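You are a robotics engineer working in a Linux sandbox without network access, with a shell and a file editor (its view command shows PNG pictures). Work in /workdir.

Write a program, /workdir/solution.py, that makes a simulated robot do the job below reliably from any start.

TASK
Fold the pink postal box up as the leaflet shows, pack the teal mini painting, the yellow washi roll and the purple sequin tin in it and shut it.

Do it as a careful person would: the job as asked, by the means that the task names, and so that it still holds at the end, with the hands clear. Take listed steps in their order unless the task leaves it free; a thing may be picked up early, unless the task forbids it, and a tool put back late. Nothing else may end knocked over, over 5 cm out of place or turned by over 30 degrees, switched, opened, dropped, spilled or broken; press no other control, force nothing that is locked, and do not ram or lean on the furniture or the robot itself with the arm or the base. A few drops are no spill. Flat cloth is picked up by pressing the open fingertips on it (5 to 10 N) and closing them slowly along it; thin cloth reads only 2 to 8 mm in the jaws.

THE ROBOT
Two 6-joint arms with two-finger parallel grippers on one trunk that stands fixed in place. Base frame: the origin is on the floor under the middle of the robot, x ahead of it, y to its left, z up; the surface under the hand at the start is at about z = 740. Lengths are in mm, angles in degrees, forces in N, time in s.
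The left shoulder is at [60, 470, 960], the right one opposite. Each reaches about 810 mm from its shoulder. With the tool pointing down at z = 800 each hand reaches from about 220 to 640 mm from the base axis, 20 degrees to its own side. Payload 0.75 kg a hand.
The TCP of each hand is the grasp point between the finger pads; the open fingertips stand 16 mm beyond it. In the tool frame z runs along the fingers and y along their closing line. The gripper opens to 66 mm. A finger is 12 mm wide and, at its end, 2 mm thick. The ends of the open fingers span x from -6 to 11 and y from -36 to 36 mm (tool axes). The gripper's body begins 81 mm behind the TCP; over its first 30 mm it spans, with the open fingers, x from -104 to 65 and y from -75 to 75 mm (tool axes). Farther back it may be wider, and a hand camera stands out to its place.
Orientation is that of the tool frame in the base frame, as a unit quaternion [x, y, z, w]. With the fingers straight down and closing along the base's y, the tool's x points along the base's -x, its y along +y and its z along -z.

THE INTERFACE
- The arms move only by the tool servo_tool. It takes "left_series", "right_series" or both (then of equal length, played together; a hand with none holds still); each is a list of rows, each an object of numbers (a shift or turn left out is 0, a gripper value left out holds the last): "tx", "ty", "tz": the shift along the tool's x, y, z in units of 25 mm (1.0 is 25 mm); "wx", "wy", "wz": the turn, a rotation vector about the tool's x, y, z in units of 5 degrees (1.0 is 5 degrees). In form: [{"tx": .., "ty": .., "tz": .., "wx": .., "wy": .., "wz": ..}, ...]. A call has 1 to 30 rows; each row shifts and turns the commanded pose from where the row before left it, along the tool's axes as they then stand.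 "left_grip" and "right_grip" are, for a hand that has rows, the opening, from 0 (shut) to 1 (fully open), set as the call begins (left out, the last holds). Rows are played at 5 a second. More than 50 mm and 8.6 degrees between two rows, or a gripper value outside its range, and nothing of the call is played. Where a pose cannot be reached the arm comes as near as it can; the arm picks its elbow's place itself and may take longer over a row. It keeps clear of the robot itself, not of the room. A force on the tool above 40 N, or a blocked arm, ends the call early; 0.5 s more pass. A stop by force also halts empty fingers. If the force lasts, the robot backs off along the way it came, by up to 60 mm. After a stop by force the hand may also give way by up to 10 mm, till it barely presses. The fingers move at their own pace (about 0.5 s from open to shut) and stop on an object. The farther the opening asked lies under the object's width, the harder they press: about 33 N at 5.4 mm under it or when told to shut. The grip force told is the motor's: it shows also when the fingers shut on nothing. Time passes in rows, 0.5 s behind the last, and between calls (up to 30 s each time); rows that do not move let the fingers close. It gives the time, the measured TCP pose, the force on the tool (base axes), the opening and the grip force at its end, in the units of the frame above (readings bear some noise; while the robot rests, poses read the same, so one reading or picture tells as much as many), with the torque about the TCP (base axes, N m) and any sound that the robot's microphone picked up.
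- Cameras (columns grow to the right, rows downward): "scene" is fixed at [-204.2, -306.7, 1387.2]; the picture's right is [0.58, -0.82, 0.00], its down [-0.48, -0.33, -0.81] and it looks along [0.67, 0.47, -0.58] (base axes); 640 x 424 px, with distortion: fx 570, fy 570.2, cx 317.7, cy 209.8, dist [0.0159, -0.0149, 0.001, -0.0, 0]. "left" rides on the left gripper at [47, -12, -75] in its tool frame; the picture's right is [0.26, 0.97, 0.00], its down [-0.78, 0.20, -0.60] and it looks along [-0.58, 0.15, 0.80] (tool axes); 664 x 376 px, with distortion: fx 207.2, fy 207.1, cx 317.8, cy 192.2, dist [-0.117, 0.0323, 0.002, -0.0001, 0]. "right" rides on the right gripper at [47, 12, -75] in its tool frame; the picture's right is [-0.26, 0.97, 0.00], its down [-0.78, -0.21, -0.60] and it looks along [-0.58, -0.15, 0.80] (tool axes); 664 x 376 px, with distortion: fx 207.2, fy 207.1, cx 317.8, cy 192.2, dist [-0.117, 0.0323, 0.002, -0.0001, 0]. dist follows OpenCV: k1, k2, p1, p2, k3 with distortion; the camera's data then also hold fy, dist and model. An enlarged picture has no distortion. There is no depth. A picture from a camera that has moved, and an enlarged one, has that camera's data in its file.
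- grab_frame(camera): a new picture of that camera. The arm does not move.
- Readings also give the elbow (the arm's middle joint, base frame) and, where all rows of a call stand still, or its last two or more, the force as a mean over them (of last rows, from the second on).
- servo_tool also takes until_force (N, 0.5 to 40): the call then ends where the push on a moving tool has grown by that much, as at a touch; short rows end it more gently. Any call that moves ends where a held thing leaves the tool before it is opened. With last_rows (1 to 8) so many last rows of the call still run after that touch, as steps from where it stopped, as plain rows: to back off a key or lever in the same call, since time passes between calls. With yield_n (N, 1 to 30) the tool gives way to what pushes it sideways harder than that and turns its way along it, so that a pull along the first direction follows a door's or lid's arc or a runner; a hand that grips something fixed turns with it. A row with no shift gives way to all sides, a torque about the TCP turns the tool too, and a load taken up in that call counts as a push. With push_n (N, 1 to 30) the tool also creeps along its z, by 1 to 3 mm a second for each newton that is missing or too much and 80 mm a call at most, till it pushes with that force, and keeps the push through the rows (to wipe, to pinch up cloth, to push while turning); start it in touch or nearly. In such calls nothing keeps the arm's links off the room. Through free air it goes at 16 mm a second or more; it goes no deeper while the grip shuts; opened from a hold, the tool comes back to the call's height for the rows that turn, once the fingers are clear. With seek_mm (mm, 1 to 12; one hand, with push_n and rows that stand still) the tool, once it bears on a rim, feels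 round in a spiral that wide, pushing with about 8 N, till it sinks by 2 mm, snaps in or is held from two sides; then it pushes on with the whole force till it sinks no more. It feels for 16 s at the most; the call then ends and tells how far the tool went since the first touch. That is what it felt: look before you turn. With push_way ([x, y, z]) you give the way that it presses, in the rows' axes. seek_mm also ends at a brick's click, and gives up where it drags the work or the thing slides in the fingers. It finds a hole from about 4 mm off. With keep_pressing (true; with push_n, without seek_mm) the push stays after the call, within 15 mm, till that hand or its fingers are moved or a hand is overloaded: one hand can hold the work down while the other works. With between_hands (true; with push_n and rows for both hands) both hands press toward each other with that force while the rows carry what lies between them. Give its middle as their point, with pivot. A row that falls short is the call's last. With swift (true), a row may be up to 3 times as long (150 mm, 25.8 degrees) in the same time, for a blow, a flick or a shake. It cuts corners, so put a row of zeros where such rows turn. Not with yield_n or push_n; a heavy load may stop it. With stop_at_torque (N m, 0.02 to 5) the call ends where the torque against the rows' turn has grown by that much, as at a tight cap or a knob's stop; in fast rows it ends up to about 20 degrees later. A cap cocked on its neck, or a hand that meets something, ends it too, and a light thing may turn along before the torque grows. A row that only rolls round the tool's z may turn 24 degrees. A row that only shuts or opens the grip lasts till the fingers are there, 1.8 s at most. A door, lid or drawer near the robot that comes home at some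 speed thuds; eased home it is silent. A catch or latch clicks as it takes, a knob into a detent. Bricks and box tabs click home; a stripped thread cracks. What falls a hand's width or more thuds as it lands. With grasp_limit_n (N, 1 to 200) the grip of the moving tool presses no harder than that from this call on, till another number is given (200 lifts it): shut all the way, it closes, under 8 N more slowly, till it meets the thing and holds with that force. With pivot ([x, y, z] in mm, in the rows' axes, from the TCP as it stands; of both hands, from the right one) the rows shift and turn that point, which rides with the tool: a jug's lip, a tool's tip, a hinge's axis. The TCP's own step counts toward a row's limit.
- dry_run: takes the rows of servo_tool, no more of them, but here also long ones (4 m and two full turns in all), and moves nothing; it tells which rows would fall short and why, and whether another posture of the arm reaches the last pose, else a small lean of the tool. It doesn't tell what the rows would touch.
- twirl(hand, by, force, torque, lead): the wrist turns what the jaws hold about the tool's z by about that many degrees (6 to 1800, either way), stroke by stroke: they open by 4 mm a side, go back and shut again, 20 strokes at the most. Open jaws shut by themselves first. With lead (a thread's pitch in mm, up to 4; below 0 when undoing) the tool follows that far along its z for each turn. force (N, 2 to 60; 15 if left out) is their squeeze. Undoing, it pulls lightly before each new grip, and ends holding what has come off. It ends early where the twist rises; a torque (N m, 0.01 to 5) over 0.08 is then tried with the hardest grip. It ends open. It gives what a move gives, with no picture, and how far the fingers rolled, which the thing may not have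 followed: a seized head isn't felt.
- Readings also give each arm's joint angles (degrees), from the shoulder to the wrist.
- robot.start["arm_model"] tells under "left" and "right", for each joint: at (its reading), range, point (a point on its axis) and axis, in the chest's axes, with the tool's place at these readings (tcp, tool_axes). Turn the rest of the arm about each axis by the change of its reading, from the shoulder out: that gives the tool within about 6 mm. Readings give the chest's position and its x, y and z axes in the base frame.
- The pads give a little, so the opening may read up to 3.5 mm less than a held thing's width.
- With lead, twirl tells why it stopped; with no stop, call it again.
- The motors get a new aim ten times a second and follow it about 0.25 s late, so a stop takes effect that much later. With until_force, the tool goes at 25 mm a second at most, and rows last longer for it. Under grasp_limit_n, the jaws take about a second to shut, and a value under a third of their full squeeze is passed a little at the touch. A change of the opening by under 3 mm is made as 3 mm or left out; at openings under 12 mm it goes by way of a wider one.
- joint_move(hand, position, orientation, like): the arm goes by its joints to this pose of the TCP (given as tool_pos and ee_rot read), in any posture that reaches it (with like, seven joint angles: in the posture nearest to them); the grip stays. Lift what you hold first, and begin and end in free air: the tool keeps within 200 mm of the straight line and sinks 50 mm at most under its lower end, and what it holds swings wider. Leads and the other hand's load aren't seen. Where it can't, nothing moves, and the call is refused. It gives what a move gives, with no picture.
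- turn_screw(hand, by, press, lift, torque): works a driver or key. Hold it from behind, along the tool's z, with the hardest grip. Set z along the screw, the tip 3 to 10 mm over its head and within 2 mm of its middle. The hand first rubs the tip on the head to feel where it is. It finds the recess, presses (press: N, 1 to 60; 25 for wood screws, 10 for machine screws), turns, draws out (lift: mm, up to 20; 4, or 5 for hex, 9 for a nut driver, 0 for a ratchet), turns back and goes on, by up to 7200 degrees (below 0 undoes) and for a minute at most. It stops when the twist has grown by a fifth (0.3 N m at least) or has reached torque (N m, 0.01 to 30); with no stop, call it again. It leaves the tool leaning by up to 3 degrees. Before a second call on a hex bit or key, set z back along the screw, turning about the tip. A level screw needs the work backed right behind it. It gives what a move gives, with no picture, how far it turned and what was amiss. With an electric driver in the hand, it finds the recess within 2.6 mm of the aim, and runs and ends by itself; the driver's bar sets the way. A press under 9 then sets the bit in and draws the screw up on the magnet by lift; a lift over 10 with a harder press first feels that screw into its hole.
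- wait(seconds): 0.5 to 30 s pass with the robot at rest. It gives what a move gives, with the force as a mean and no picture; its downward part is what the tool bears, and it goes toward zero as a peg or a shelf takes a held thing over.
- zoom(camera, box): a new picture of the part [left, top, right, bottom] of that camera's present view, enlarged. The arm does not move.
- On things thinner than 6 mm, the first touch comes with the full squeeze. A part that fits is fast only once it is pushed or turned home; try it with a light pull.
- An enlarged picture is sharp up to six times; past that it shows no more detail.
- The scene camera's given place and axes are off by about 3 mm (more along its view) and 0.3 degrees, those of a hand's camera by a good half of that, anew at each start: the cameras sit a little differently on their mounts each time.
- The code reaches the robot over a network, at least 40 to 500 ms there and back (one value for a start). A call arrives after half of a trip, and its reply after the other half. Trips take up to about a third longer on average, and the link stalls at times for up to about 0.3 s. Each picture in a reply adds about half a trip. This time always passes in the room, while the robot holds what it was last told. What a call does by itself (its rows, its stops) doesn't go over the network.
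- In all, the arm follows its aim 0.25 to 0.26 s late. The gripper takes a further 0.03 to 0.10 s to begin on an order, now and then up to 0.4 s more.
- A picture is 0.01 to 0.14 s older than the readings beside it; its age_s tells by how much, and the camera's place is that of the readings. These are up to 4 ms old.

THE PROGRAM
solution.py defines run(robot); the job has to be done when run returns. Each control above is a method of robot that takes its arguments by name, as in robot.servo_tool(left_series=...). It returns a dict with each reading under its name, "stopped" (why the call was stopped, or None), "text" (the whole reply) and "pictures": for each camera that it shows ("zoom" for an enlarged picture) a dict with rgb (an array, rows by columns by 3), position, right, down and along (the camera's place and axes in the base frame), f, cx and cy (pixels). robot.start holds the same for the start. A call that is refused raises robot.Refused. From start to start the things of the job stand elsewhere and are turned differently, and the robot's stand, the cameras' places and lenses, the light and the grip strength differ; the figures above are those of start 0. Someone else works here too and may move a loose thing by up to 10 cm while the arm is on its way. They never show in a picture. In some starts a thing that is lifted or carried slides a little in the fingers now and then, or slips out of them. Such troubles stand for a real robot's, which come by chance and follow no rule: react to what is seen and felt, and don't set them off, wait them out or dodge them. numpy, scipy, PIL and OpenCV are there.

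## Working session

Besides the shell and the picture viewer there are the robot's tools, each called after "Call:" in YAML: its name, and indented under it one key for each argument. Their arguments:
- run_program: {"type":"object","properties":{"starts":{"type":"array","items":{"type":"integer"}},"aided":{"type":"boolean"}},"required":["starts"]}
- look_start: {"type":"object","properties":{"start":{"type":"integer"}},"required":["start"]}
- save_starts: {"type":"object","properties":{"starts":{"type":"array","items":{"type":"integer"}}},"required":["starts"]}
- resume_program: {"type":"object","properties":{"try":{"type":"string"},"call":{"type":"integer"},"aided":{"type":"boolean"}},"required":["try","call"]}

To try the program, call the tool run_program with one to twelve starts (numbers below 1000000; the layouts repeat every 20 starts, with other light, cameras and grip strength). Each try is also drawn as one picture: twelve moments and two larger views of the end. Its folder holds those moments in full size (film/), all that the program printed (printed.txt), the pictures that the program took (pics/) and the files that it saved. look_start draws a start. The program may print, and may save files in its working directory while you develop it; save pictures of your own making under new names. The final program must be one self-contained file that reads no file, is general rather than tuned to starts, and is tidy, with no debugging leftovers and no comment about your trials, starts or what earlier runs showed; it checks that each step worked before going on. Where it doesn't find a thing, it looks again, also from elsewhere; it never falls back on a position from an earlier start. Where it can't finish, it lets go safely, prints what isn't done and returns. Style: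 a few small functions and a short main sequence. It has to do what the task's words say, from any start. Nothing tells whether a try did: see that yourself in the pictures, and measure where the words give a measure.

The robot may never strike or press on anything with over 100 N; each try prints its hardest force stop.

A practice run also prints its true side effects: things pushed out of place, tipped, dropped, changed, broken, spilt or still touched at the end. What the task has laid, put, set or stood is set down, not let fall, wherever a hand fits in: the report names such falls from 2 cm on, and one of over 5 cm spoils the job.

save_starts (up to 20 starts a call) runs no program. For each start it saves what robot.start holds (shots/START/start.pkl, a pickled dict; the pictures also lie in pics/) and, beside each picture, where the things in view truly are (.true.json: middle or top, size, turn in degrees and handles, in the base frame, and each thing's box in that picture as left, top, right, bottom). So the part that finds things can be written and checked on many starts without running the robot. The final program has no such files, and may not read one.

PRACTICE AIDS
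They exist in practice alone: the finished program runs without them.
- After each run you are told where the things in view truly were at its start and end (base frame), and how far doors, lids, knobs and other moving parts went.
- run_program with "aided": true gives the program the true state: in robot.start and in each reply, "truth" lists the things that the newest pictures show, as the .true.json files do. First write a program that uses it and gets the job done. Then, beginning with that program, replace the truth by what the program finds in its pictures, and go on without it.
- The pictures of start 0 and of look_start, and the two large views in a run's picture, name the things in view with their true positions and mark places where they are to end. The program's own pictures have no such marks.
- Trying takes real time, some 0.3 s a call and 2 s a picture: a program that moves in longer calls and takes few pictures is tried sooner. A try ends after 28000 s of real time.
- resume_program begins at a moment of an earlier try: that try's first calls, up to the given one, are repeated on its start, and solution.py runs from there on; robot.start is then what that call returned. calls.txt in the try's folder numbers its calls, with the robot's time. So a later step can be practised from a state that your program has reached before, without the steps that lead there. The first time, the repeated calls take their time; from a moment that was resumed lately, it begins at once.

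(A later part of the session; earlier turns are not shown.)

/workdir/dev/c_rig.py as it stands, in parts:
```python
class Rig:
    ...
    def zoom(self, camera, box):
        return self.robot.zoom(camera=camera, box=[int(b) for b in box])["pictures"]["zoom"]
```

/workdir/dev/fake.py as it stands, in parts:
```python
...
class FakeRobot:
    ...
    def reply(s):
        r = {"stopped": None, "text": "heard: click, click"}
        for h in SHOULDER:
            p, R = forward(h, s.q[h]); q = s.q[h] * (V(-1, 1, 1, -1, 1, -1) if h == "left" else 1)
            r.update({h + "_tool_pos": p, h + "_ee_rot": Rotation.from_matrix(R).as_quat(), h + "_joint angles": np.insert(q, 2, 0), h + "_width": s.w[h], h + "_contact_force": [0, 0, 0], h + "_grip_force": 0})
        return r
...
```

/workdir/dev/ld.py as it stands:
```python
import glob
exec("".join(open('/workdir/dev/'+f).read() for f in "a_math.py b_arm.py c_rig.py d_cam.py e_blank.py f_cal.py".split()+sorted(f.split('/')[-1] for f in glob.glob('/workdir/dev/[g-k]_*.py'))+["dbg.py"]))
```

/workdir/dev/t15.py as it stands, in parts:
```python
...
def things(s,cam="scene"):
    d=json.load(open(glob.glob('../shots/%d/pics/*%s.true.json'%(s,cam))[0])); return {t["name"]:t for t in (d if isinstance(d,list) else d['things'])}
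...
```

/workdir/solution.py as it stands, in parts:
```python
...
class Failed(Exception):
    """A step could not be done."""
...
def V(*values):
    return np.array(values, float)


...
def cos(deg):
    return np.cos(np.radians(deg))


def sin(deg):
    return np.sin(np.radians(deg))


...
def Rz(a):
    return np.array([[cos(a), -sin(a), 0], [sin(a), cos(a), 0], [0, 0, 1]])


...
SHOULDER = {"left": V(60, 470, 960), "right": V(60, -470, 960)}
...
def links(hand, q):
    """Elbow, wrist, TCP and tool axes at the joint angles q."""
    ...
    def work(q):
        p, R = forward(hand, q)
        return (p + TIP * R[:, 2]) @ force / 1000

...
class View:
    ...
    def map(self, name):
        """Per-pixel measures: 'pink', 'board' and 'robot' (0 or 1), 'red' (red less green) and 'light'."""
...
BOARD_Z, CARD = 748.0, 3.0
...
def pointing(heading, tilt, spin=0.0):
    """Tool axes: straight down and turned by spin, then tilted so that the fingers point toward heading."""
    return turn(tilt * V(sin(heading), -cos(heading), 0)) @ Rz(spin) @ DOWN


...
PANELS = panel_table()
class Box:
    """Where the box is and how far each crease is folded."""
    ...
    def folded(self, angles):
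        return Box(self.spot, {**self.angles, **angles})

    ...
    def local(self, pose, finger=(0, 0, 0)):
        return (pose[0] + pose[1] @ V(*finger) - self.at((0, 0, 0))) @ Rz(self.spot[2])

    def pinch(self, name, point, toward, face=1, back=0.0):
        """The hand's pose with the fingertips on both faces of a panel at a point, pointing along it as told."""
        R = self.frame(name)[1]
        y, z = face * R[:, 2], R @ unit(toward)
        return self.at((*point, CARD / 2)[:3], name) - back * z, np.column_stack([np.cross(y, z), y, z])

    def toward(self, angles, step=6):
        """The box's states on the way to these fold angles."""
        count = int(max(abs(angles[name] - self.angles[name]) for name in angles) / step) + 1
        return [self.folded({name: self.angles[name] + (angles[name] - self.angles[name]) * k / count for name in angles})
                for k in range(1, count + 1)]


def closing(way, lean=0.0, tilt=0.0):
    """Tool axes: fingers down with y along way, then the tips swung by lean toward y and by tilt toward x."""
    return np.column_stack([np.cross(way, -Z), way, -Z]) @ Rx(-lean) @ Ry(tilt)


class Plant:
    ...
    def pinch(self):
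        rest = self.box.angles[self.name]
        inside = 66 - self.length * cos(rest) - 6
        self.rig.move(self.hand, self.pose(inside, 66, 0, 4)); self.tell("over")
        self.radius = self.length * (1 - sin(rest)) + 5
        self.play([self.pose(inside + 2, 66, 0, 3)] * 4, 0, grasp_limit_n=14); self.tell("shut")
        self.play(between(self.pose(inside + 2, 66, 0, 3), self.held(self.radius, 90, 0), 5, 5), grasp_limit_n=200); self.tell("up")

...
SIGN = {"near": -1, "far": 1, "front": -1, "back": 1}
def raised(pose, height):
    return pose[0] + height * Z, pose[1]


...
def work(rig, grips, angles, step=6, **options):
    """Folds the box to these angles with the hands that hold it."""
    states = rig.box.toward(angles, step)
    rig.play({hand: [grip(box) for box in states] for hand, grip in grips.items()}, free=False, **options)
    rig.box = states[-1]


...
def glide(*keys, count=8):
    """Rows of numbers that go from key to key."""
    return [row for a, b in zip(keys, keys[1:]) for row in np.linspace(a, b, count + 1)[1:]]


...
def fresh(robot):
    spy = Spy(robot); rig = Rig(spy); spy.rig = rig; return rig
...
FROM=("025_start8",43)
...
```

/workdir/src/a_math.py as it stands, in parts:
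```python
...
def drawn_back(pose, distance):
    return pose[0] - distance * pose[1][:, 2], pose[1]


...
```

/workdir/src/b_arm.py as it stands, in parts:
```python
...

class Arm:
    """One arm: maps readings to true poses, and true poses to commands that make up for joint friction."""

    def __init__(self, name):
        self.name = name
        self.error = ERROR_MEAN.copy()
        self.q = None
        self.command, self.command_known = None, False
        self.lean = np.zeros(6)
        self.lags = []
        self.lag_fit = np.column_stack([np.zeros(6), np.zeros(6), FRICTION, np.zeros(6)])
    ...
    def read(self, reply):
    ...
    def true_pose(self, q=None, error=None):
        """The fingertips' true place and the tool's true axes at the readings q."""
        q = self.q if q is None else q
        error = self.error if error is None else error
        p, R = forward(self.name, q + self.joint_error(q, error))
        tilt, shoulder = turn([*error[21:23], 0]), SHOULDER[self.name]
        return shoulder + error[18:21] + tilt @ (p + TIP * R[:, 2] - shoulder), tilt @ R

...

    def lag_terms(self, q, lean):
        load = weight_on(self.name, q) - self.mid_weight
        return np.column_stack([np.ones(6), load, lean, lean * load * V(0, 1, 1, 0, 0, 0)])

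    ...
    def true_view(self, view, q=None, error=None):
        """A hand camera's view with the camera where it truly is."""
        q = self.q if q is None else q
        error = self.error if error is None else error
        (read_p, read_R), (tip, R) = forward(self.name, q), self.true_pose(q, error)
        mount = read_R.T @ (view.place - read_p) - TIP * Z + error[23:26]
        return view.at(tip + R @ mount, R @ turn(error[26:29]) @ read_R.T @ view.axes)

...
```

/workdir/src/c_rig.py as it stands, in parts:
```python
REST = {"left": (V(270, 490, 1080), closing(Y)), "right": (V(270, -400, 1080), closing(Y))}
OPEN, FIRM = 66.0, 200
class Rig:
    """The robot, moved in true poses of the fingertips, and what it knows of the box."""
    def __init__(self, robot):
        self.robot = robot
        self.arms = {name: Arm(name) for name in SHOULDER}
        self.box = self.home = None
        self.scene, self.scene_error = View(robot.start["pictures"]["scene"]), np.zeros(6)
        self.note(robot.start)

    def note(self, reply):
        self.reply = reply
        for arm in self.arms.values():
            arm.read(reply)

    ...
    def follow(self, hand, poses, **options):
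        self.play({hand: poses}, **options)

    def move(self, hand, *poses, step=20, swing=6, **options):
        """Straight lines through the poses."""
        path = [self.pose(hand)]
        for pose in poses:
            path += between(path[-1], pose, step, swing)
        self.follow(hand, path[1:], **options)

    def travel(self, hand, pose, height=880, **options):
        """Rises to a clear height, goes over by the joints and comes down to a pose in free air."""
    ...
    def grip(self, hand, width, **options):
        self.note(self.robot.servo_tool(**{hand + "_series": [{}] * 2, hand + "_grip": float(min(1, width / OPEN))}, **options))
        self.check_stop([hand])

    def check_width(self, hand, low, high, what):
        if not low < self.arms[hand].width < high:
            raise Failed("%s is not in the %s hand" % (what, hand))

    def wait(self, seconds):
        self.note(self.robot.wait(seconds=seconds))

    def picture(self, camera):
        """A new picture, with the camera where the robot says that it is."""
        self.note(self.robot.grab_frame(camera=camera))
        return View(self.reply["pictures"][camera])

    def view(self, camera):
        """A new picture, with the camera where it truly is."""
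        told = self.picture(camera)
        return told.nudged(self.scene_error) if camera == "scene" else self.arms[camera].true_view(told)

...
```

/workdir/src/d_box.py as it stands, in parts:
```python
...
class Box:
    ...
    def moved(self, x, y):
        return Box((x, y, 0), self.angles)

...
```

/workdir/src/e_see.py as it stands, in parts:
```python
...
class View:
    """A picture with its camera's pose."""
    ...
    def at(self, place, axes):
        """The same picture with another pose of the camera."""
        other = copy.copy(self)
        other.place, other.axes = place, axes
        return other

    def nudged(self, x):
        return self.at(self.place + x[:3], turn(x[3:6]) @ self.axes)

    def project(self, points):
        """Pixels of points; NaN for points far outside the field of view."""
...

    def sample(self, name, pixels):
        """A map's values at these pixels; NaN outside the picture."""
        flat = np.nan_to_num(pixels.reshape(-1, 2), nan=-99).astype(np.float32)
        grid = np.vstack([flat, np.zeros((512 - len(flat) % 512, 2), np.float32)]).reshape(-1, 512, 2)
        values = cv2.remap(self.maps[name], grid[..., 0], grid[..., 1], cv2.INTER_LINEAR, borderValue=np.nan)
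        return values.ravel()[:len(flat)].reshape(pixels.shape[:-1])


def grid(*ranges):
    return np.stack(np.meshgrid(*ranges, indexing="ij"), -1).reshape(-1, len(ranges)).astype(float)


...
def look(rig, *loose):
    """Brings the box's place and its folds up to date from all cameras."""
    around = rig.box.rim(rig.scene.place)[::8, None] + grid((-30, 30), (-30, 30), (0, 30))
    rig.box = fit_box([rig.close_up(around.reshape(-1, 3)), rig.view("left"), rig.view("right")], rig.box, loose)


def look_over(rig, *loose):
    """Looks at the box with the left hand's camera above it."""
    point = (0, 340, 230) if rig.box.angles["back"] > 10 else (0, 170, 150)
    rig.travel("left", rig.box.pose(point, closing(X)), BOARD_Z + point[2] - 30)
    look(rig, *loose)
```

View /tmp/b.png

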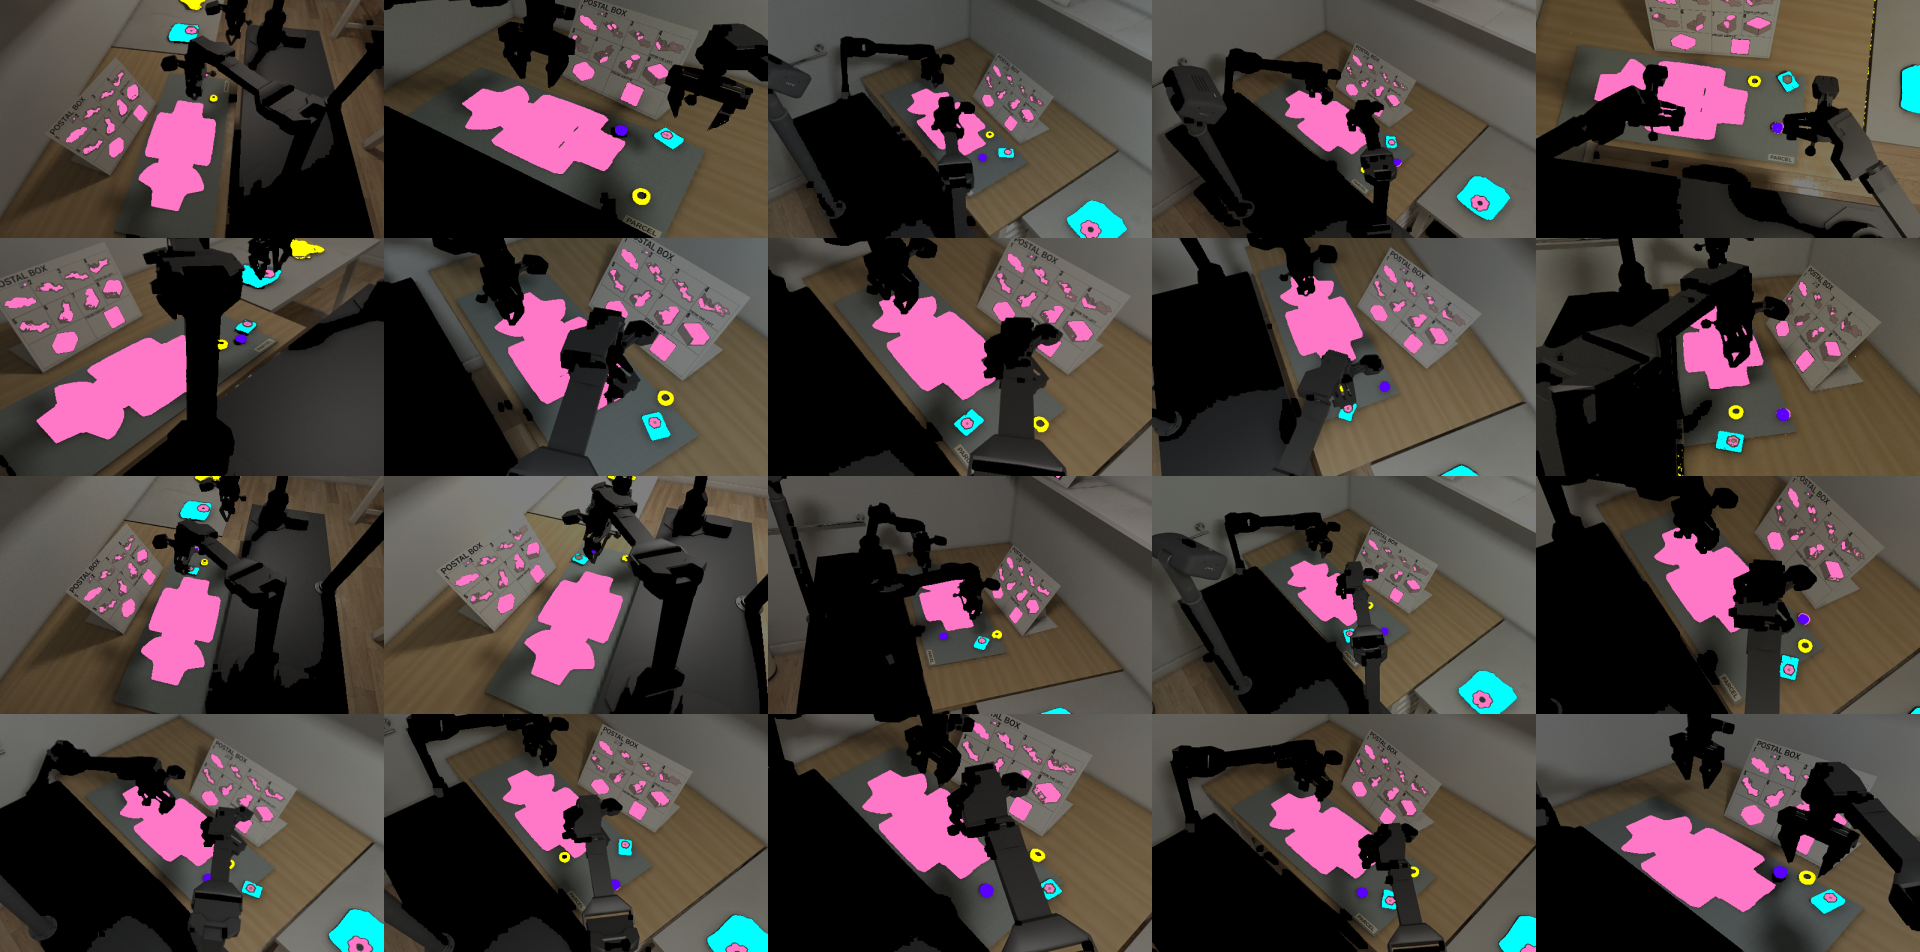

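```bash
cd /workdir/src && python3 - <<'EOF'
s=open('b_arm.py').read()
s=s.replace('''

class Arm:''','''

def hand_balls(pose, width):
    """Balls (x, y, z, radius) that together take in the hand."""
    balls = V(*[(0, side * (width / 2 + 0.22 * depth), -depth, 7 + 0.28 * depth) for side in (1, -1) for depth in (6, 22, 42, 68)],
              (0, 52, -102, 36), (0, -52, -102, 36), (42, 0, -100, 32), (-84, 0, -133, 40), (-35, 0, -130, 40),
              (0, 0, -140, 45), (0, 0, -190, 50))
    return np.column_stack([pose[0] + balls[:, :3] @ pose[1].T, balls[:, 3]])


class Arm:''',1)
s=s.replace('''    def lag_terms(self''','''    def balls(self):
        elbow, wrist, _, _ = links(self.name, self.q)
        limbs = [(*centre + self.error[18:21], 58) for centre in glide(SHOULDER[self.name], elbow, wrist)]
        return np.vstack([limbs, hand_balls(self.true_pose(), self.width)])

    def lag_terms(self''',1)
open('b_arm.py','w').write(s)
s=open('e_see.py').read()
s=s.replace('''    def sample(self, name''','''    def without(self, balls):
        """Marks what is not pink behind these balls as unknown."""
        rows, columns = self.rgb.shape[:2]
        rays = self.rays(grid(range(2, rows, 4), range(2, columns, 4))[:, ::-1])
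        offsets = balls[:, :3] - self.place
        along = rays @ offsets.T / np.linalg.norm(rays, axis=1)[:, None]
        hidden = np.any((along > 0) & (np.sum(offsets ** 2, axis=1) - along ** 2 < balls[:, 3] ** 2), axis=1)
        hidden = cv2.resize(hidden.reshape(len(range(2, rows, 4)), -1).astype(np.uint8), (columns, rows)) > 0
        self.maps["card"][hidden & (self.maps["card"] < 0)] = 0
        return self

    def sample(self, name''',1)
open('e_see.py','w').write(s)
s=open('c_rig.py').read()
a=s.index("    def view(self, camera)")
s=s[:a]+'''    def true_view(self, camera, told):
        """A view with the camera where it truly is and the arms before it blanked out."""
        view = told.nudged(self.scene_error) if camera == "scene" else self.arms[camera].true_view(told)
        return view.without(np.vstack([arm.balls() for arm in self.arms.values() if arm.name != camera]))

    def view(self, camera):
        return self.true_view(camera, self.picture(camera))

    def close_up(self, points):
        """An enlarged scene view that takes in these points."""
        pixels = self.scene.project(points)
        low, high = np.maximum(np.nanmin(pixels, 0), 0), np.minimum(np.nanmax(pixels, 0), self.scene.rgb.shape[1::-1])
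        self.note(self.robot.zoom(camera="scene", box=[int(edge) for edge in (*low, *high)]))
        return self.true_view("scene", View(self.reply["pictures"]["zoom"]))
'''
open('c_rig.py','w').write(s)
EOF
cat > g_things.py <<'EOF'


# ------------------------------------------------------- seeing the things

# Width between the jaws and length of each thing; those with equal measures are round.
THINGS = {"teal mini painting": (50, 70), "yellow washi roll": (42, 42), "purple sequin tin": (39, 39)}
THING_HEIGHT = 16.0


def thing_corners(name, place):
    """The corners of a thing whose middle and yaw are place."""
    width, length = THINGS[name]
    outline = (V(*[(cos(a), sin(a)) for a in range(0, 360, 15)]) if width == length else grid((-1, 1), (-1, 1)))
    corners = V(*[(x * width, y * length, z * THING_HEIGHT) for x, y in outline for z in (-1, 1)]) / 2
    return corners @ Rz(place[3]).T + place[:3]


def spot_thing(rig, views, name):
    """A thing's rough middle on the table, or None."""
    xs, ys = range(190, 720, 3), range(int(rig.home.spot[1]) - 570, int(rig.home.spot[1]) + 420, 3)
    ground = grid(xs, ys, [BOARD_Z + 12])
    top = np.max([np.nan_to_num(view.sample(name, view.project(ground))) for view in views], axis=0).reshape(len(xs), -1)
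    score = cv2.GaussianBlur(top, (0, 0), 6) - 2 * cv2.GaussianBlur(top, (0, 0), 22)
    return V(*ground[score.argmax(), :2], BOARD_Z + THING_HEIGHT / 2) if score.max() > 0.13 else None


def spot_things(rig, names):
    """The things' rough middles; the hands look about for those that the scene camera does not show."""
    views, lookouts = [rig.view("scene")], [("right", 300, -150), ("right", 400, -60), ("right", 270, -300),
                                            ("left", 280, 200), ("left", 380, 60), ("left", 330, 400)]
    while True:
        middles = {name: spot_thing(rig, views, name) for name in names}
        missing = [name for name in names if middles[name] is None]
        if not missing:
            return middles
        if not lookouts:
            raise Failed("the %s was not found" % missing[0])
        hand, x, y = lookouts.pop(0)
        rig.travel(hand, (V(x, y, 1000), closing(Y)), 1000, width=OPEN)
        views.append(rig.view(hand))
        rig.travel(hand, REST[hand])


def fit_thing(views, name, middle):
    """A thing's middle and yaw, from the extent of its colour in all directions of the views."""
    ways = V(*[(cos(a), sin(a)) for a in range(0, 360, 10)]).T
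    extents = []
    for view in views:
        count, labels, stats, centres = cv2.connectedComponentsWithStats(view.maps[name].astype(np.uint8))
        scale = view.focal[0] / np.linalg.norm(middle - view.place)
        near = np.linalg.norm(centres - view.project(middle), axis=1) < 45 * scale
        sizes = stats[:, cv2.CC_STAT_AREA] * near * (np.arange(count) > 0)
        if sizes.max() < 400 * scale ** 2:
            raise Failed("the %s is not where it was" % name)
        extents.append((np.argwhere(labels == sizes.argmax())[:, ::-1] @ ways).max(axis=0))

    def misfit(place):
        parts = [(view.project(thing_corners(name, place)) @ ways).max(axis=0) - extent for view, extent in zip(views, extents)]
        return np.nan_to_num(np.concatenate([*parts, [(place[2] - middle[2]) / 4]]))

    fits = [least_squares(misfit, V(*middle, yaw), loss="soft_l1") for yaw in (0, 45, 90, 135)]
    return min(fits, key=lambda fit: fit.cost).x
EOF
cat > h_tray.py <<'EOF'


# ---------------------------------------------------------------- the tray

def hold_down(rig, pose, press, width=OPEN):
    """Sets the right fingertips down and leaves them pressing."""
    rig.travel("right", raised(pose, 8), 860, width=width)
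    rig.follow("right", [raised(pose, 3), pose, pose], press=[0, press / 2, press])


def side_pose(box, side, along, out, up, rock, finger=0):
    """The left hand across a side's crease, rocked outward, with a point of its jaws out from the crease and up."""
    s = SIGN[side]
    return box.pose((s * (71.5 + out), along, up), closing(X, s * rock), (0, s * finger, 0))


def lift_side(rig, side):
    """Clamps a flat side between a fingertip at its edge and one at its crease, and rocks it off the board."""
    arm, box, s = rig.arms["left"], rig.box, SIGN[side]

    def pose(*place):
        return side_pose(box, side, 78, *place)

    def fingertip(outer):
        tip, R = rig.pose("left")
        x, _, z = box.local(tip + s * outer * arm.width / 2 * R[:, 1])
        return s * x - 71.5, z

    rig.travel("left", pose(72, 8, -6, 33), 840, width=OPEN)
    rig.follow("left", [pose(72, up, -6, 33) for up in (5, 2, 0, -1)], press=[0, 0, 0, 1])
    board = fingertip(1)[1]
    rig.follow("left", [pose(out, board, -6, 33) for out in np.linspace(71, 62, 7)], press=2, way=-Z - 2 * s * X)
    out, card = fingertip(-1)[0] - 0.3, board + CARD
    rig.follow("left", [pose(out, card + up, rock, -33) for rock, up in ((-4.5, 2.2), (-3, 0.5), (-2, 0), (-2, 0))],
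               press=[2, 2, 5, 9])
    out = fingertip(-1)[0]
    rig.follow("left", [pose(out, card, -2, -32.5)] * 3, width=0, grasp_limit_n=7, press=9)
    rocks = glide(-2, 10, count=7) + glide(10, 55, count=16)
    rig.follow("left", [pose(out, card + 2 * sin(rock), rock, -arm.width / 2) for rock in rocks],
               press=np.interp(rocks, (20, 38), (9, 3)))
    rig.check_width("left", 55, OPEN, "the %s side" % side)
    rig.follow("left", [pose(out, card + 2, rock, -33) for rock in (55, 55, 50, 45, 40)], width=OPEN, grasp_limit_n=FIRM)
    rig.follow("left", [pose(out - inward, card + up, 38, -33) for inward, up in ((0, 4), (1, 7), (2, 10), (6, 16), (13, 24), (21, 35))])
    rig.box = box.folded({side + " side": 24})


def side_held(box, side, angle):
    return side_pose(box, side, 20, 45 * cos(angle), CARD / 2 + 45 * sin(angle), angle - 90)


def raise_side(rig, side):
    """Pinches a lifted side, slides the box by it to where both hands reach well, and bends it over."""
    name = side + " side"
    over = side_pose(rig.box, side, 20, 70 * cos(rig.box.angles[name]) + 6, 7, 0, 33)
    rig.travel("left", over, 840, width=OPEN)
    rig.follow("left", [raised(over, -1)] * 4, width=0, grasp_limit_n=14)
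    rig.move("left", side_held(rig.box, side, 90), step=5, grasp_limit_n=FIRM, slips=2)
    rig.check_width("left", 0.8, 6, "the " + name)
    x, y = rig.home.spot[:2]
    rig.box = rig.box.moved(np.clip(400, x - 38, x + (30 if x < 385 else 0)), np.clip(y, 240, 270))
    rig.move("left", side_held(rig.box, side, 90), step=12)
    rig.follow("left", [side_held(rig.box, side, angle) for angle in glide(90, 135, 78, count=10)])
    rig.follow("left", [drawn_back(side_held(rig.box, side, 78), back) for back in (0, 0, 15, 35, 55)], width=30)
    rig.box = rig.box.folded({name: 66})


def start_side(rig, side):
    name = side + " side"
    look_over(rig, name)
    if rig.box.angles[name] < 15:
        lift_side(rig, side)
        look_over(rig, name)
    if rig.box.angles[name] < 15:
        raise Failed("the %s lies flat" % name)
    if rig.box.angles[name] < 55:
        raise_side(rig, side)


def hold_front(rig):
    poses = [rig.box.pose((0, -190, CARD), closing(X, 0, tilt)) for tilt in (22, 28, 34, 38)]
    pose = next((p for p in poses if rig.arms["right"].margin([p]) > 12), poses[-1])
    if np.linalg.norm(rig.pose("right")[0] - pose[0]) > 15:
        hold_down(rig, pose, 11)


def crease_side(rig, side):
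    """Pushes a half raised side far over with the shut fingers, so that it springs back to upright."""
    name, s = side + " side", SIGN[side]

    def push(angle):
        return rig.box.folded({name: angle}).pose((s * 129.5, -20, 0), closing(X, -s * 10), name=name)

    look_over(rig, name)
    for over in (149, 153, 156):
        first = rig.box.angles[name] - 18
        hold_front(rig)
        rig.travel("left", push(first), 855, width=0)
        rig.follow("left", [push(angle) for angle in glide(first, over - 9, count=16) + glide(over - 9, over, count=4)])
        rig.wait(15)
        rig.follow("left", [push(angle) for angle in glide(over, 68, count=14)])
        rig.box = rig.box.folded({name: 87})
        look_over(rig, name)
        if rig.box.angles[name] > 82:
            return
    raise Failed("the %s does not stay up" % name)


def fold_ear(rig, side, end):
    """Pinches an ear from above and turns it far in, so that it springs back to square."""
    name, s = "%s %s ear" % (side, end), SIGN[side]
    over, seconds = (150, 2) if end == "front" else (160, 15)

    def held(angle, face, wall=90):
        return rig.box.folded({side + " side": wall, name: angle}).pinch(name, (121 * s, 108 * SIGN[end]), -s * X, face)

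    look_over(rig, name)
    hold_front(rig)
    first, rest = rig.box.angles[name], 0.6 * over - 6
    angles = glide(first, over, count=20)
    face = max((1, -1), key=lambda face: rig.arms["left"].margin([held(angle, face) for angle in angles]))
    rig.travel("left", (held(first, face, rig.box.angles[side + " side"])[0], held(first, face)[1]), 855, width=36)
    rig.follow("left", [held(first, face)] * 3, width=0, grasp_limit_n=FIRM)
    rig.check_width("left", 0.8, 6, "the " + name)
    rig.follow("left", [held(angle, face) for angle in angles])
    rig.wait(seconds)
    rig.check_width("left", 0.8, 6, "the " + name)
    rig.follow("left", [held(angle, face) for angle in glide(over, rest, count=9)])
    rig.follow("left", [raised(held(rest, face), up) for up in (0, 0, 15, 35, 55)], width=24)
    rig.box = rig.box.folded({name: rest})


# ----------------------------------------------------------- the front wall

def side_grip(box, wall=88):
    return box.folded({"far side": wall}).pinch("far side", (120, 29), (-cos(32), -sin(32), 0))


def take_far_side(rig):
    wall = rig.box.angles["far side"]
    rig.travel("left", drawn_back(side_grip(rig.box, wall), 45), 855, width=36, grasp_limit_n=FIRM)
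    rig.move("left", side_grip(rig.box, wall))
    rig.follow("left", [side_grip(rig.box, wall + 2)] * 3, width=0)
    rig.check_width("left", 0.8, 6, "the far side")


def curl_pose(box, wall, curl, width, lean, reach):
    """The right hand with its leading fingertip on the outer face of the inner wall, this far from its crease."""
    return box.folded({"front": wall, "top": curl, "inner": curl}).pose(
        (10, -143.5 - reach, 0), closing(Y, lean, -22 * (1 - lean / 48)), (0, width / 2, 0), "inner")


def room_for(box, middles):
    """How far the nearest thing is from the box's footprint."""
    gaps = [np.inf]
    for name, middle in middles.items():
        x, y, _ = box.local(middle)
        gaps += [np.hypot(max(abs(x) - half, 0), max(front - y, 0)) - max(THINGS[name]) * 0.6
                 for half, front in ((76, -80), (130, 140))]
    return min(gaps)


def rolling_place(rig):
    """A place for the box that the right hand reaches well and that no thing lies in the way of."""
    middles = spot_things(rig, THINGS)
    for x, y in sorted(grid(range(330, 431, 5), range(50, 141, 5)), key=lambda spot: np.hypot(spot[0] - 395, spot[1] - 65)):
        on_way = [rig.box.moved(*spot) for spot in glide(rig.box.spot[:2], (x, y))]
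        if (min(room_for(box, middles) for box in on_way) > 8
                and rig.arms["right"].margin([raised(curl_pose(on_way[-1], 90, 90, 0, 0, 0), 20)]) > 12):
            return x, y
    raise Failed("there is no room to roll the front wall in")


def raise_front(rig):
    """The left hand tips the box up by its far side, so that the right one gets under the front wall and raises it."""
    box, wall = rig.box, rig.box.angles["far side"]
    rig.travel("right", box.pose((10, -250, 60), closing(Y, 48)), 830, width=0)
    rig.move("left", raised(side_grip(box, wall), 55))
    rig.move("right", box.pose((10, -240, 27), closing(Y, 48)), box.pose((10, -198, 27), closing(Y, 48)))
    steps = np.linspace(0, 1, 11)
    rig.play({"left": [raised(side_grip(box, wall + s * (88 - wall)), 55 * (1 - s)) for s in steps],
              "right": [raised(curl_pose(box, 45 * s, 9 * s, 0, 48, 55), 30 * (1 - s)) for s in steps]})
    rig.box = box.folded({"front": 45, "top": 10, "inner": 9})


def curl_front(rig):
    """Pushes the front wall upright and its inner half over and down, between the right hand's jaws."""
    def jaws(curl):
        return min(OPEN, 7 + 94 * cos(curl) + 3 * sin(curl))

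    def closing_in(curl):
        wall = 87 + (curl - 52) * 3 / 38
        return curl_pose(box, wall, curl, jaws(curl), 180 - wall - curl, 47)

    box = rig.box
    rig.follow("right", [curl_pose(box, wall, 10, min(OPEN, 7 * (wall - 45)), 48, 57) for wall in np.linspace(48, 84, 10)],
               width=OPEN)
    rig.follow("right", [curl_pose(box, 87, 10 + c, OPEN, 48 - c / 6, 57 - c / 4) for c in np.linspace(2, 42, 16)])
    for first, last in ((52, 60), (60, 68), (68, 76), (76, 83), (83, 90)):
        rig.follow("right", [closing_in(curl) for curl in glide(first, last, count=3)], width=max(jaws(last), 20), slips=3)
    rig.box = box.folded({"front": 90, "top": 90, "inner": 90, "near side": 89, "far side": 89,
                          "near front ear": 90, "far front ear": 90})


def latch_front(rig):
    """Squeezes the doubled wall low down and presses it from above till its tabs click into the floor."""
    heard = ""
    rig.grip("right", 30)
    for _ in range(2):
        rig.follow("right", [curl_pose(rig.box, 90, 90, 10, 0, 64)] * 3, slips=2)
    rig.grip("right", 0, grasp_limit_n=FIRM)
    rig.check_width("right", 5, 13, "the doubled front wall")
    heard += rig.reply["text"]
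    top = rig.box.pose((10, -61, 73), closing(Y, 0, -22))
    rig.grip("right", 24)
    heard += rig.reply["text"]
    rig.move("right", drawn_back(rig.pose("right"), 80))
    rig.travel("right", raised(top, 20), 0, width=0)
    for poses, press in (([raised(top, 10), raised(top, 4)], 0), ([top] * 2, 5), ([top] * 2, 12), ([top] * 2, 20)):
        rig.follow("right", poses, press=press)
        heard += rig.reply["text"]
    rig.move("right", raised(top, 30))
    if "click" not in heard:
        raise Failed("the front wall's tabs did not click")


def roll_front(rig):
    rig.travel("right", REST["right"])
    look_over(rig, "front", "top", "inner")
    place = rolling_place(rig)
    take_far_side(rig)
    raise_front(rig)
    boxes = [rig.box.moved(*spot) for spot in glide(rig.box.spot[:2], place, count=14)]
    rig.play({"left": [side_grip(box) for box in boxes], "right": [curl_pose(box, 45, 9, 0, 48, 55) for box in boxes]})
    rig.box = boxes[-1]
    rig.follow("left", [side_grip(rig.box)] * 2, press=6)
    look(rig, "front")
    if rig.box.angles["front"] < 30:
        raise Failed("the front wall was not raised")
    curl_front(rig)
    look(rig)
    latch_front(rig)
    rig.grip("left", 30)
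    rig.move("left", drawn_back(rig.pose("left"), 45))
EOF
cat > i_lid.py <<'EOF'


# ----------------------------------------------------------------- the lid

def front_grip(box):
    return box.pinch("front", (0, -98, 5), (sin(22), cos(22), 0))


def wing_grip(box, side):
    s = SIGN[side]
    return box.pinch(side + " wing", (113 * s, 218), (-s * sin(20), -cos(20), 0), s)


def flap_grip(box):
    return box.pinch("flap", (0, 302), (-sin(12), -cos(12), 0), -1)


def take(rig, hand, pose, height, what, thickness=CARD, width=OPEN):
    """Comes along a panel to a pose and pinches it there."""
    rig.travel(hand, drawn_back(pose, 50), height, width=width)
    rig.move(hand, pose)
    rig.grip(hand, 0, grasp_limit_n=FIRM)
    rig.check_width(hand, thickness / 4, thickness + 4, what)


def release(rig, hand, width=16):
    rig.grip(hand, width)
    rig.move(hand, drawn_back(rig.pose(hand), 55))


def take_front(rig):
    if np.linalg.norm(rig.pose("right")[0] - front_grip(rig.box)[0]) > 20:
        take(rig, "right", front_grip(rig.box), 840, "the front wall", 10, 36)


def bend(rig, grips, angles, step):
    """Folds the box to these angles with the hands that hold it."""
    states = rig.box.toward(angles, step)
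    rig.play({hand: [grip(box) for box in states] for hand, grip in grips.items()})
    rig.box = states[-1]


def fold_back(rig):
    """The right hand tips the tray, so that the left one can take the lid by a wing and bring the back wall up."""
    def wing(box):
        return wing_grip(box, "near")

    look_over(rig, "back")
    take_front(rig)
    if rig.box.angles["back"] < 20:
        bend(rig, {"right": front_grip}, {"floor": 30}, 4)
        look(rig, "floor")
    take(rig, "left", wing(rig.box), 980, "the near wing")
    bend(rig, {"right": front_grip, "left": wing}, {"floor": 0, "back": 88, "lid": 4}, 4)
    rig.wait(5)
    bend(rig, {"left": wing}, {"back": 40, "lid": 0}, 4)
    release(rig, "left")


def fold_wing(rig, side):
    """Rolls a wing far over the lid, so that it springs back to square."""
    def wing(box):
        return wing_grip(box, side)

    name = side + " wing"
    look_over(rig, "back", "lid", name)
    for over, seconds in ((158, 10), (162, 20), (165, 30)):
        take_front(rig)
        take(rig, "left", wing(rig.box), 980, "the " + name)
        bend(rig, {"left": wing}, {"back": 32, "lid": 0}, 4)
        bend(rig, {"left": wing}, {name: over}, 7)
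        rig.wait(seconds)
        bend(rig, {"left": wing}, {name: 92}, 8)
        release(rig, "left")
        look_over(rig, "back", "lid", "flap", name)
        if rig.box.angles[name] > 86:
            return
    raise Failed("the %s does not stay up" % name)


def fold_flap(rig):
    look_over(rig, "back", "lid", "flap")
    take_front(rig)
    take(rig, "left", flap_grip(rig.box), 960, "the flap")
    for back, lid, flap in ((15, 10, 60), (3, 6, 137), (15, 10, 75), (35, 2, 70)):
        bend(rig, {"left": flap_grip}, {"back": back, "lid": lid, "flap": flap}, 4)
    release(rig, "left")
    release(rig, "right", 30)
    rig.travel("right", REST["right"])
    look_over(rig, "back", "lid", "flap")
    if rig.box.angles["flap"] < 55:
        raise Failed("the flap does not stay up")


def bring_back(rig):
    """Slides the box back to the left, where it is packed and shut."""
    look_over(rig, "back")
    take_far_side(rig)
    rig.box = rig.box.moved(np.clip(rig.home.spot[0], 360, 400), min(rig.home.spot[1] + 100, 220))
    rig.move("left", side_grip(rig.box), step=12)
    rig.check_width("left", 0.8, 6, "the far side")
    release(rig, "left", 30)


def lid_push(box, back, lid, along, lean, width, gap=0):
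    """The left hand's rear fingertip on the outer face of the lid, this far from its crease."""
    return box.folded({"back": back, "lid": lid}).pose((0, 137.2 + along, -gap), closing(Y, -lean, -12),
                                                       (0, width / 2, 0), "lid")


def front_stop(box, y=-61, z=73):
    return box.pose((0, y, z), closing(-X, 0, -66), (9, 0, 0))


def shut_lid(rig):
    """The left hand swings the lid over and tucks the flap in, while the right one holds the front wall down."""
    def push(*keys, count=8):
        rig.follow("left", [lid_push(box, *key) for key in glide(*keys, count=count)], width=keys[-1][4], slips=2)

    look_over(rig, "back", "lid", "flap")
    box, back, lid = rig.box, rig.box.angles["back"], rig.box.angles["lid"]
    hold_down(rig, front_stop(box), 8, 60)
    rig.travel("left", lid_push(box, back, lid, 135, 60, 0, 40), 960, width=0)
    push((back, lid, 135, 60, 0, 40), (back, lid, 95, 60, 0, 25), (max(back, 40), lid, 85, 60, 0, 12), count=5)
    push((max(back, 40), lid, 85, 60, 0, 12), (65, 2, 90, 60, 0, 0), (90, 0, 100, 60, 0, 0))
    push((90, 0, 100, 60, 0), (90, 2, 98, 60, OPEN), count=3)
    push((90, 2, 98, 60, OPEN), (90, 48, 93, 8, OPEN), count=12)
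    push((90, 48, 93, 8, OPEN), (89, 51, 85, 0, 60), count=4)
    push((89, 51, 85, 0, 60), (88, 54, 66, 0, 52), count=5)
    push((88, 54, 66, 0, 52), (89, 71, 70, 0, 52))
    rig.move("right", front_stop(box, -66, 80), front_stop(box, -150, 100))
    push((89, 71, 70, 0, 52), (90, 72, 70, 30, OPEN))
    push((90, 72, 70, 30, OPEN), (90, 92, 85, 30, OPEN))
    rig.box = box.folded({"back": 89, "lid": 91, "flap": 89})
    rig.travel("right", REST["right"])
    look_over(rig, "lid")
    if rig.box.angles["back"] + rig.box.angles["lid"] < 174:
        raise Failed("the lid is not down")
EOF
cat > j_pack.py <<'EOF'


# ----------------------------------------------------------------- packing

# Where each thing is set down in the box, and the way that the jaws close there.
BERTHS = {"teal mini painting": (-22, 4, Y), "yellow washi roll": (-10, 31, X), "purple sequin tin": (38, 3, Y)}


def hand_room(rig, pose, others=()):
    """How far the open hand stays from the leaflet behind the board, the robot's deck, the tray and other things."""
    balls = hand_balls(pose, OPEN)
    centres, radii = balls[:, :3], balls[:, 3]
    x, _, z = rig.home.local(centres).T
    beside_tray = np.maximum(np.abs(rig.box.local(centres) - (0, 0, 37)) - (74, 68, 37), 0)
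    gaps = [(190 + 0.6 * z - x) * 0.86, centres[:, 0] - 150, np.linalg.norm(beside_tray, axis=1)]
    gaps += [np.linalg.norm(centres - middle, axis=1) - max(THINGS[name]) * 0.55 for name, middle in others]
    return np.min(gaps - radii)


def nearer_hand(middle):
    reach = {hand: np.linalg.norm((middle - SHOULDER[hand])[:2]) for hand in SHOULDER}
    return "left" if reach["left"] < max(560, reach["right"]) else "right"


def heading_to(hand, point):
    return np.degrees(np.arctan2(*(point[:2] - SHOULDER[hand][:2])[::-1]))


def measure_thing(rig, hand, name, middle):
    """A thing's middle and yaw, from two close views by the hand that will take it."""
    outward = heading_to(hand, middle)
    for tilt, swerve in sorted(grid((0, 12, 24), range(-120, 121, 20)), key=lambda option: np.abs(option).sum()):
        heading = outward + swerve
        poses = [(middle + Rz(heading) @ V(-85, across, 95), pointing(outward, tilt, heading)) for across in (-45, 45)]
        if rig.arms[hand].margin(poses) > 12 and min(hand_room(rig, pose) for pose in poses) > 12:
            views = []
            for pose in poses:
                rig.travel(hand, pose, 0 if views else 960, width=OPEN)
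                views.append(rig.view(hand))
            return fit_thing(views, name, middle)
    raise Failed("the %s is out of reach" % name)


def best_grasp(rig, hand, name, place, others):
    """The most upright grasp of a thing that the hand reaches and has room for."""
    outward, best = heading_to(hand, place), (-np.inf, None)
    spins = range(0, 360, 15) if len(set(THINGS[name])) == 1 else (place[3] - 90, place[3] + 90)
    for tilt, spin in grid(range(0, 37, 4), spins):
        R = pointing(outward, tilt, spin)
        pose = place[:3] + 4 * R[:, 2], R
        margin, room = rig.arms[hand].margin([pose, raised(pose, 50)]), hand_room(rig, pose, others)
        if margin > 8 and room > -5:
            best = max(best, (min(margin, 30) / 5 + min(room, 15) - tilt - 100 * abs(R[2, 1]), pose), key=lambda b: b[0])
    if best[1] is None:
        raise Failed("the %s cannot be grasped where it lies" % name)
    return best[1]


def carry(rig, hand, name, grasp, goal, height):
    """Picks a thing up and sets it down with the hand at goal."""
    width = THINGS[name][0]
    rig.travel(hand, raised(grasp, 25), 840, width=OPEN)
    rig.move(hand, grasp, step=8)
    rig.grip(hand, 0, grasp_limit_n=15)
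    rig.check_width(hand, width - 10, width + 5, "the " + name)
    rig.travel(hand, raised(goal, 12), height)
    rig.check_width(hand, width - 10, width + 5, "the " + name)
    rig.follow(hand, [raised(goal, 7), raised(goal, 3), goal, goal], press=[0, 0, 1, 3])
    rig.grip(hand, width + 6, grasp_limit_n=FIRM)
    rig.move(hand, raised(goal, 24), step=8)


def handover_pose(rig, hand, grasp, others):
    """Where a hand can set a thing down, tilted as it took it, for the left hand to take it upright."""
    def merit(pose):
        return min(rig.arms[hand].margin([pose, raised(pose, 50)]), hand_room(rig, pose, others),
                   rig.arms["left"].margin([raised((pose[0], closing(X)), 50)]),
                   *(np.linalg.norm(pose[0] - middle) - 70 for _, middle in others))

    xs = range(max(280, int(rig.home.spot[0]) - 135), 420, 20)
    pose = max(((V(x, y, BOARD_Z + 4), Rz(spin) @ grasp[1]) for x, y, spin in grid(xs, range(-20, 81, 20), range(-30, 91, 30))),
               key=merit)
    if merit(pose) < 0:
        raise Failed("there is no room to pass a thing on")
    return pose


def berth_pose(rig, name):
    x, y, way = BERTHS[name]
    return rig.box.pose((x, y, CARD + 4), closing(way))


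def is_packed(rig, name):
    """Looks into the tray from above."""
    rig.travel("left", rig.box.pose((-65, 0, 150), closing(Y)), 900, width=OPEN)
    middle = spot_thing(rig, [rig.view("left")], name)
    return middle is not None and np.all(np.abs(rig.box.local(middle)[:2]) < (65, 58))


def push_aside(rig, name):
    """Pushes a thing that has just been set down toward the front wall, to make room."""
    x, y, way = BERTHS[name]
    edge = THINGS[name][0] / 2 + 6
    rig.grip("left", 0)
    rig.move("left", *(rig.box.pose((x, *point), closing(way)) for point in
                       ((y + edge + 5, 30), (y + edge + 5, 9), (edge - 21, 9), (edge - 15, 30))), step=6)


def pack(rig, name):
    """Puts a thing into the box; one that the left hand cannot take upright is first brought nearer."""
    look_over(rig, "back")
    for _ in range(3):
        middles = spot_things(rig, [other for other in THINGS if other not in rig.packed])
        middle, others = middles.pop(name), list(middles.items())
        if np.all(np.abs(rig.box.local(middle)[:2]) < (65, 58)):
            break
        hand = nearer_hand(middle)
        grasp = best_grasp(rig, hand, name, measure_thing(rig, hand, name, middle), others)
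        if hand == "left" and grasp[1][2, 2] < -0.995:
            carry(rig, hand, name, grasp, berth_pose(rig, name), BOARD_Z + 92)
            if name == "teal mini painting":
                push_aside(rig, name)
            break
        carry(rig, hand, name, grasp, handover_pose(rig, hand, grasp, others), BOARD_Z + 36)
        rig.travel(hand, REST[hand], 960)
    if not is_packed(rig, name):
        raise Failed("the %s is not in the box" % name)
    rig.packed.add(name)
EOF
sed -i 's/        self.box = self.home = None/        self.box = self.home = None\n        self.packed = set()/' c_rig.py
cat > m_main.py <<'EOF'


# ------------------------------------------------------------ main sequence

def let_go(rig):
    """Opens both hands a little, draws them back and takes them to their resting poses."""
    for hand, arm in rig.arms.items():
        for _ in range(3):
            with contextlib.suppress(Failed, rig.robot.Refused):
                if rig.pose(hand)[0][2] < 1000:
                    release(rig, hand, max(arm.width + 6, 24))
                rig.travel(hand, REST[hand], 960, grasp_limit_n=FIRM)
                break


def attempt(rig, step, *details):
    """Runs a step, from a fresh look again where it fails; tells whether it worked."""
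    for _ in range(4):
        try:
            step(rig, *details)
            return True
        except (Failed, rig.robot.Refused) as trouble:
            print("%s: %s" % (" ".join((step.__name__, *details)), trouble))
            let_go(rig)
    return False


def start_sides(rig):
    for side in ("far", "near") if rig.home.spot[0] < 385 else ("near", "far"):
        start_side(rig, side)


STEPS = [(get_bearings,), (start_sides,), (crease_side, "near"), (crease_side, "far"),
         (fold_ear, "near", "front"), (fold_ear, "far", "front"), (fold_ear, "far", "back"), (fold_ear, "near", "back"),
         (roll_front,), (fold_back,), (fold_wing, "near"), (fold_wing, "far"), (fold_flap,), (bring_back,),
         *((pack, name) for name in THINGS), (shut_lid,)]


def run(robot):
    rig = Rig(robot)
    for number, step in enumerate(STEPS):
        if not attempt(rig, *step):
            print("Not done:", ", ".join(" ".join((work.__name__, *details)) for work, *details in STEPS[number:]))
            return
    let_go(rig)
    print("The box is folded, packed and shut.")
EOF
cat > dbg.py <<'EOF'


# ======================================================== development hooks
import pickle, json, os, time, signal, sys, traceback
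np.set_printoptions(precision=1, suppress=True, linewidth=200)
T0 = time.time(); FROM = None; UNTIL = 99; TRIES = 2; VERBOSE = False
def watchdog():
    def stop(*a): raise SystemExit("watchdog: 60 s of computing without a call")
    try: signal.signal(signal.SIGVTALRM, stop); signal.setitimer(signal.ITIMER_VIRTUAL, 60)
    except ValueError: pass
TRUE_NAME = {"near side": "left side", "far side": "right side", "near front ear": "left front ear", "far front ear": "right front ear", "near back ear": "left back ear",
             "far back ear": "right back ear", "front": "front wall", "top": "wall top", "inner": "inner wall", "back": "back wall", "lid": "lid", "flap": "lid flap",
             "near wing": "left lid wing", "far wing": "right lid wing"}
SHORT = dict(zip(TRUE_NAME, "Sn Sf efn eff ebn ebf F T I B L fl wn wf".split()))
LOG = []
def log(*a, show=False):
    line = " ".join(map(str, a)); LOG.append(line)
    if show or VERBOSE: print(line)
class Spy:
    def __init__(s, robot, n=0, T=None):
        s.r = robot; s.n = n; s.T = T or {}; s.start = robot.start; s.Refused = robot.Refused; s.see(robot.start); s.last = {}
    def see(s, r):
        t = r.get("truth") or []; s.fresh = set()
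        for t in (t if isinstance(t, list) else t.get("things", [])):
            k = t["name"].replace("pink postal box", "").strip() or "box"; s.T[k] = t; s.fresh.add(k)
        if "lid" in s.fresh and "back wall" not in s.fresh and "back wall" in s.T and s.T["box"]["tilt"] < 3:
            d = np.array(s.T["lid"]["pivot"]) - s.T["box"]["centre"]; s.T["back wall"]["now"] = np.degrees(np.arctan2(d[2], np.hypot(*d[:2]) - 66.5)); s.fresh.add("back wall")
    def changes(s):
        if "box" not in s.T: return ""
        b = s.T["box"]; now = {"box": V(*b["centre"], b["yaw"], b["tilt"])}
        now.update({SHORT[k]: V(s.T[t]["now"]) for k, t in TRUE_NAME.items() if t in s.fresh})
        now.update({n.split()[-1]: V(*s.T[n]["centre"], s.T[n]["yaw"], s.T[n]["tilt"]) for n in THINGS if n in s.fresh})
        out = {k: v for k, v in now.items() if k not in s.last or np.abs(v - s.last[k]).max() > 1.9}; s.last.update(out)
        return " ".join("%s=%s" % (k, ",".join("%.0f" % a for a in v)) for k, v in out.items())
    def __getattr__(s, name):
        def call(**kw):
            s.n += 1
            if time.time() - T0 > 3300 or s.n > 2500: raise SystemExit("watchdog: too long")
            watchdog()
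            r = getattr(s.r, name)(**kw); s.see(r)
            if name in ("grab_frame", "zoom"): return r
            f = [f for f in traceback.extract_stack()[:-1] if f.name not in ("play", "follow", "move", "grip", "wait", "swing", "bend", "release", "take", "travel", "hold_down")][-1]
            hands = [h for h in SHOULDER if h + "_series" in kw]; extra = ""
            for h in hands:
                extra += " %s w%.1f f%s" % (h[0].upper(), r[h + "_width"], ",".join("%.0f" % a for a in r[h + "_contact_force"]))
                if h in AIM:
                    a = copy.copy(s.rig.arms[h]); a.read(r); e = a.true_pose()[0] - AIM[h][0]
                    if 3 < np.abs(e).max() and len(kw[h + "_series"]) < 30: extra += " e" + ",".join("%.0f" % a for a in e)
            heard = [l for l in r["text"].split("\n") if l.startswith("heard")]
            log("[%d] %s:%d%s | %s" % (s.n, f.name, f.lineno, extra, s.changes()), *heard, *([r["stopped"][:90]] if r["stopped"] else []))
            return r
        return call
AIM = {}
_play = Rig.play
def play(self, paths, *a, **k):
    AIM.update({h: p[-1] for h, p in paths.items()}); return _play(self, paths, *a, **k)
Rig.play = play
def true_box(rig):
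    sp = rig.robot; T = sp.T
    angles = {k: T[t]["now"] for k, t in TRUE_NAME.items() if t in T}
    if T["box"]["tilt"] > 8: angles["floor"] = T["box"]["tilt"]
    def res(x):
        b = Box(x, angles); r = list(b.at((0, 0, 1.5), "floor")[:2] - T["box"]["centre"][:2]) + [x[2] - T["box"]["yaw"]]
        for k, t in TRUE_NAME.items():
            if t in sp.fresh and k in ("front", "top", "inner", "lid", "flap", "near side", "far side"):
                r += list(b.at((*PANELS[k][1], 1.5), k)[:2] - T[t]["pivot"][:2])
        return r
    x = least_squares(res, V(*T["box"]["centre"][:2], T["box"]["yaw"])).x
    if "true0" not in rig.__dict__: rig.true0 = x
    return Box((*to_own(rig, V(*x[:2], 0))[:2], x[2] + rig.home.spot[2] - rig.true0[2]), angles)
def to_own(rig, p): return rig.home.at(Box(rig.true0).local(V(*p)))
LOOKS = []
def thin(v):
    v = copy.copy(v); v.hidden = np.packbits(v.maps["card"] == 0); v.maps = None; v.rgb = cv2.imencode(".png", v.rgb)[1]; return v.__dict__
_fit_box = fit_box
def fit_box(views, box, loose):
    rig = RIG[0]; true = true_box(rig) if "box" in rig.robot.T else None
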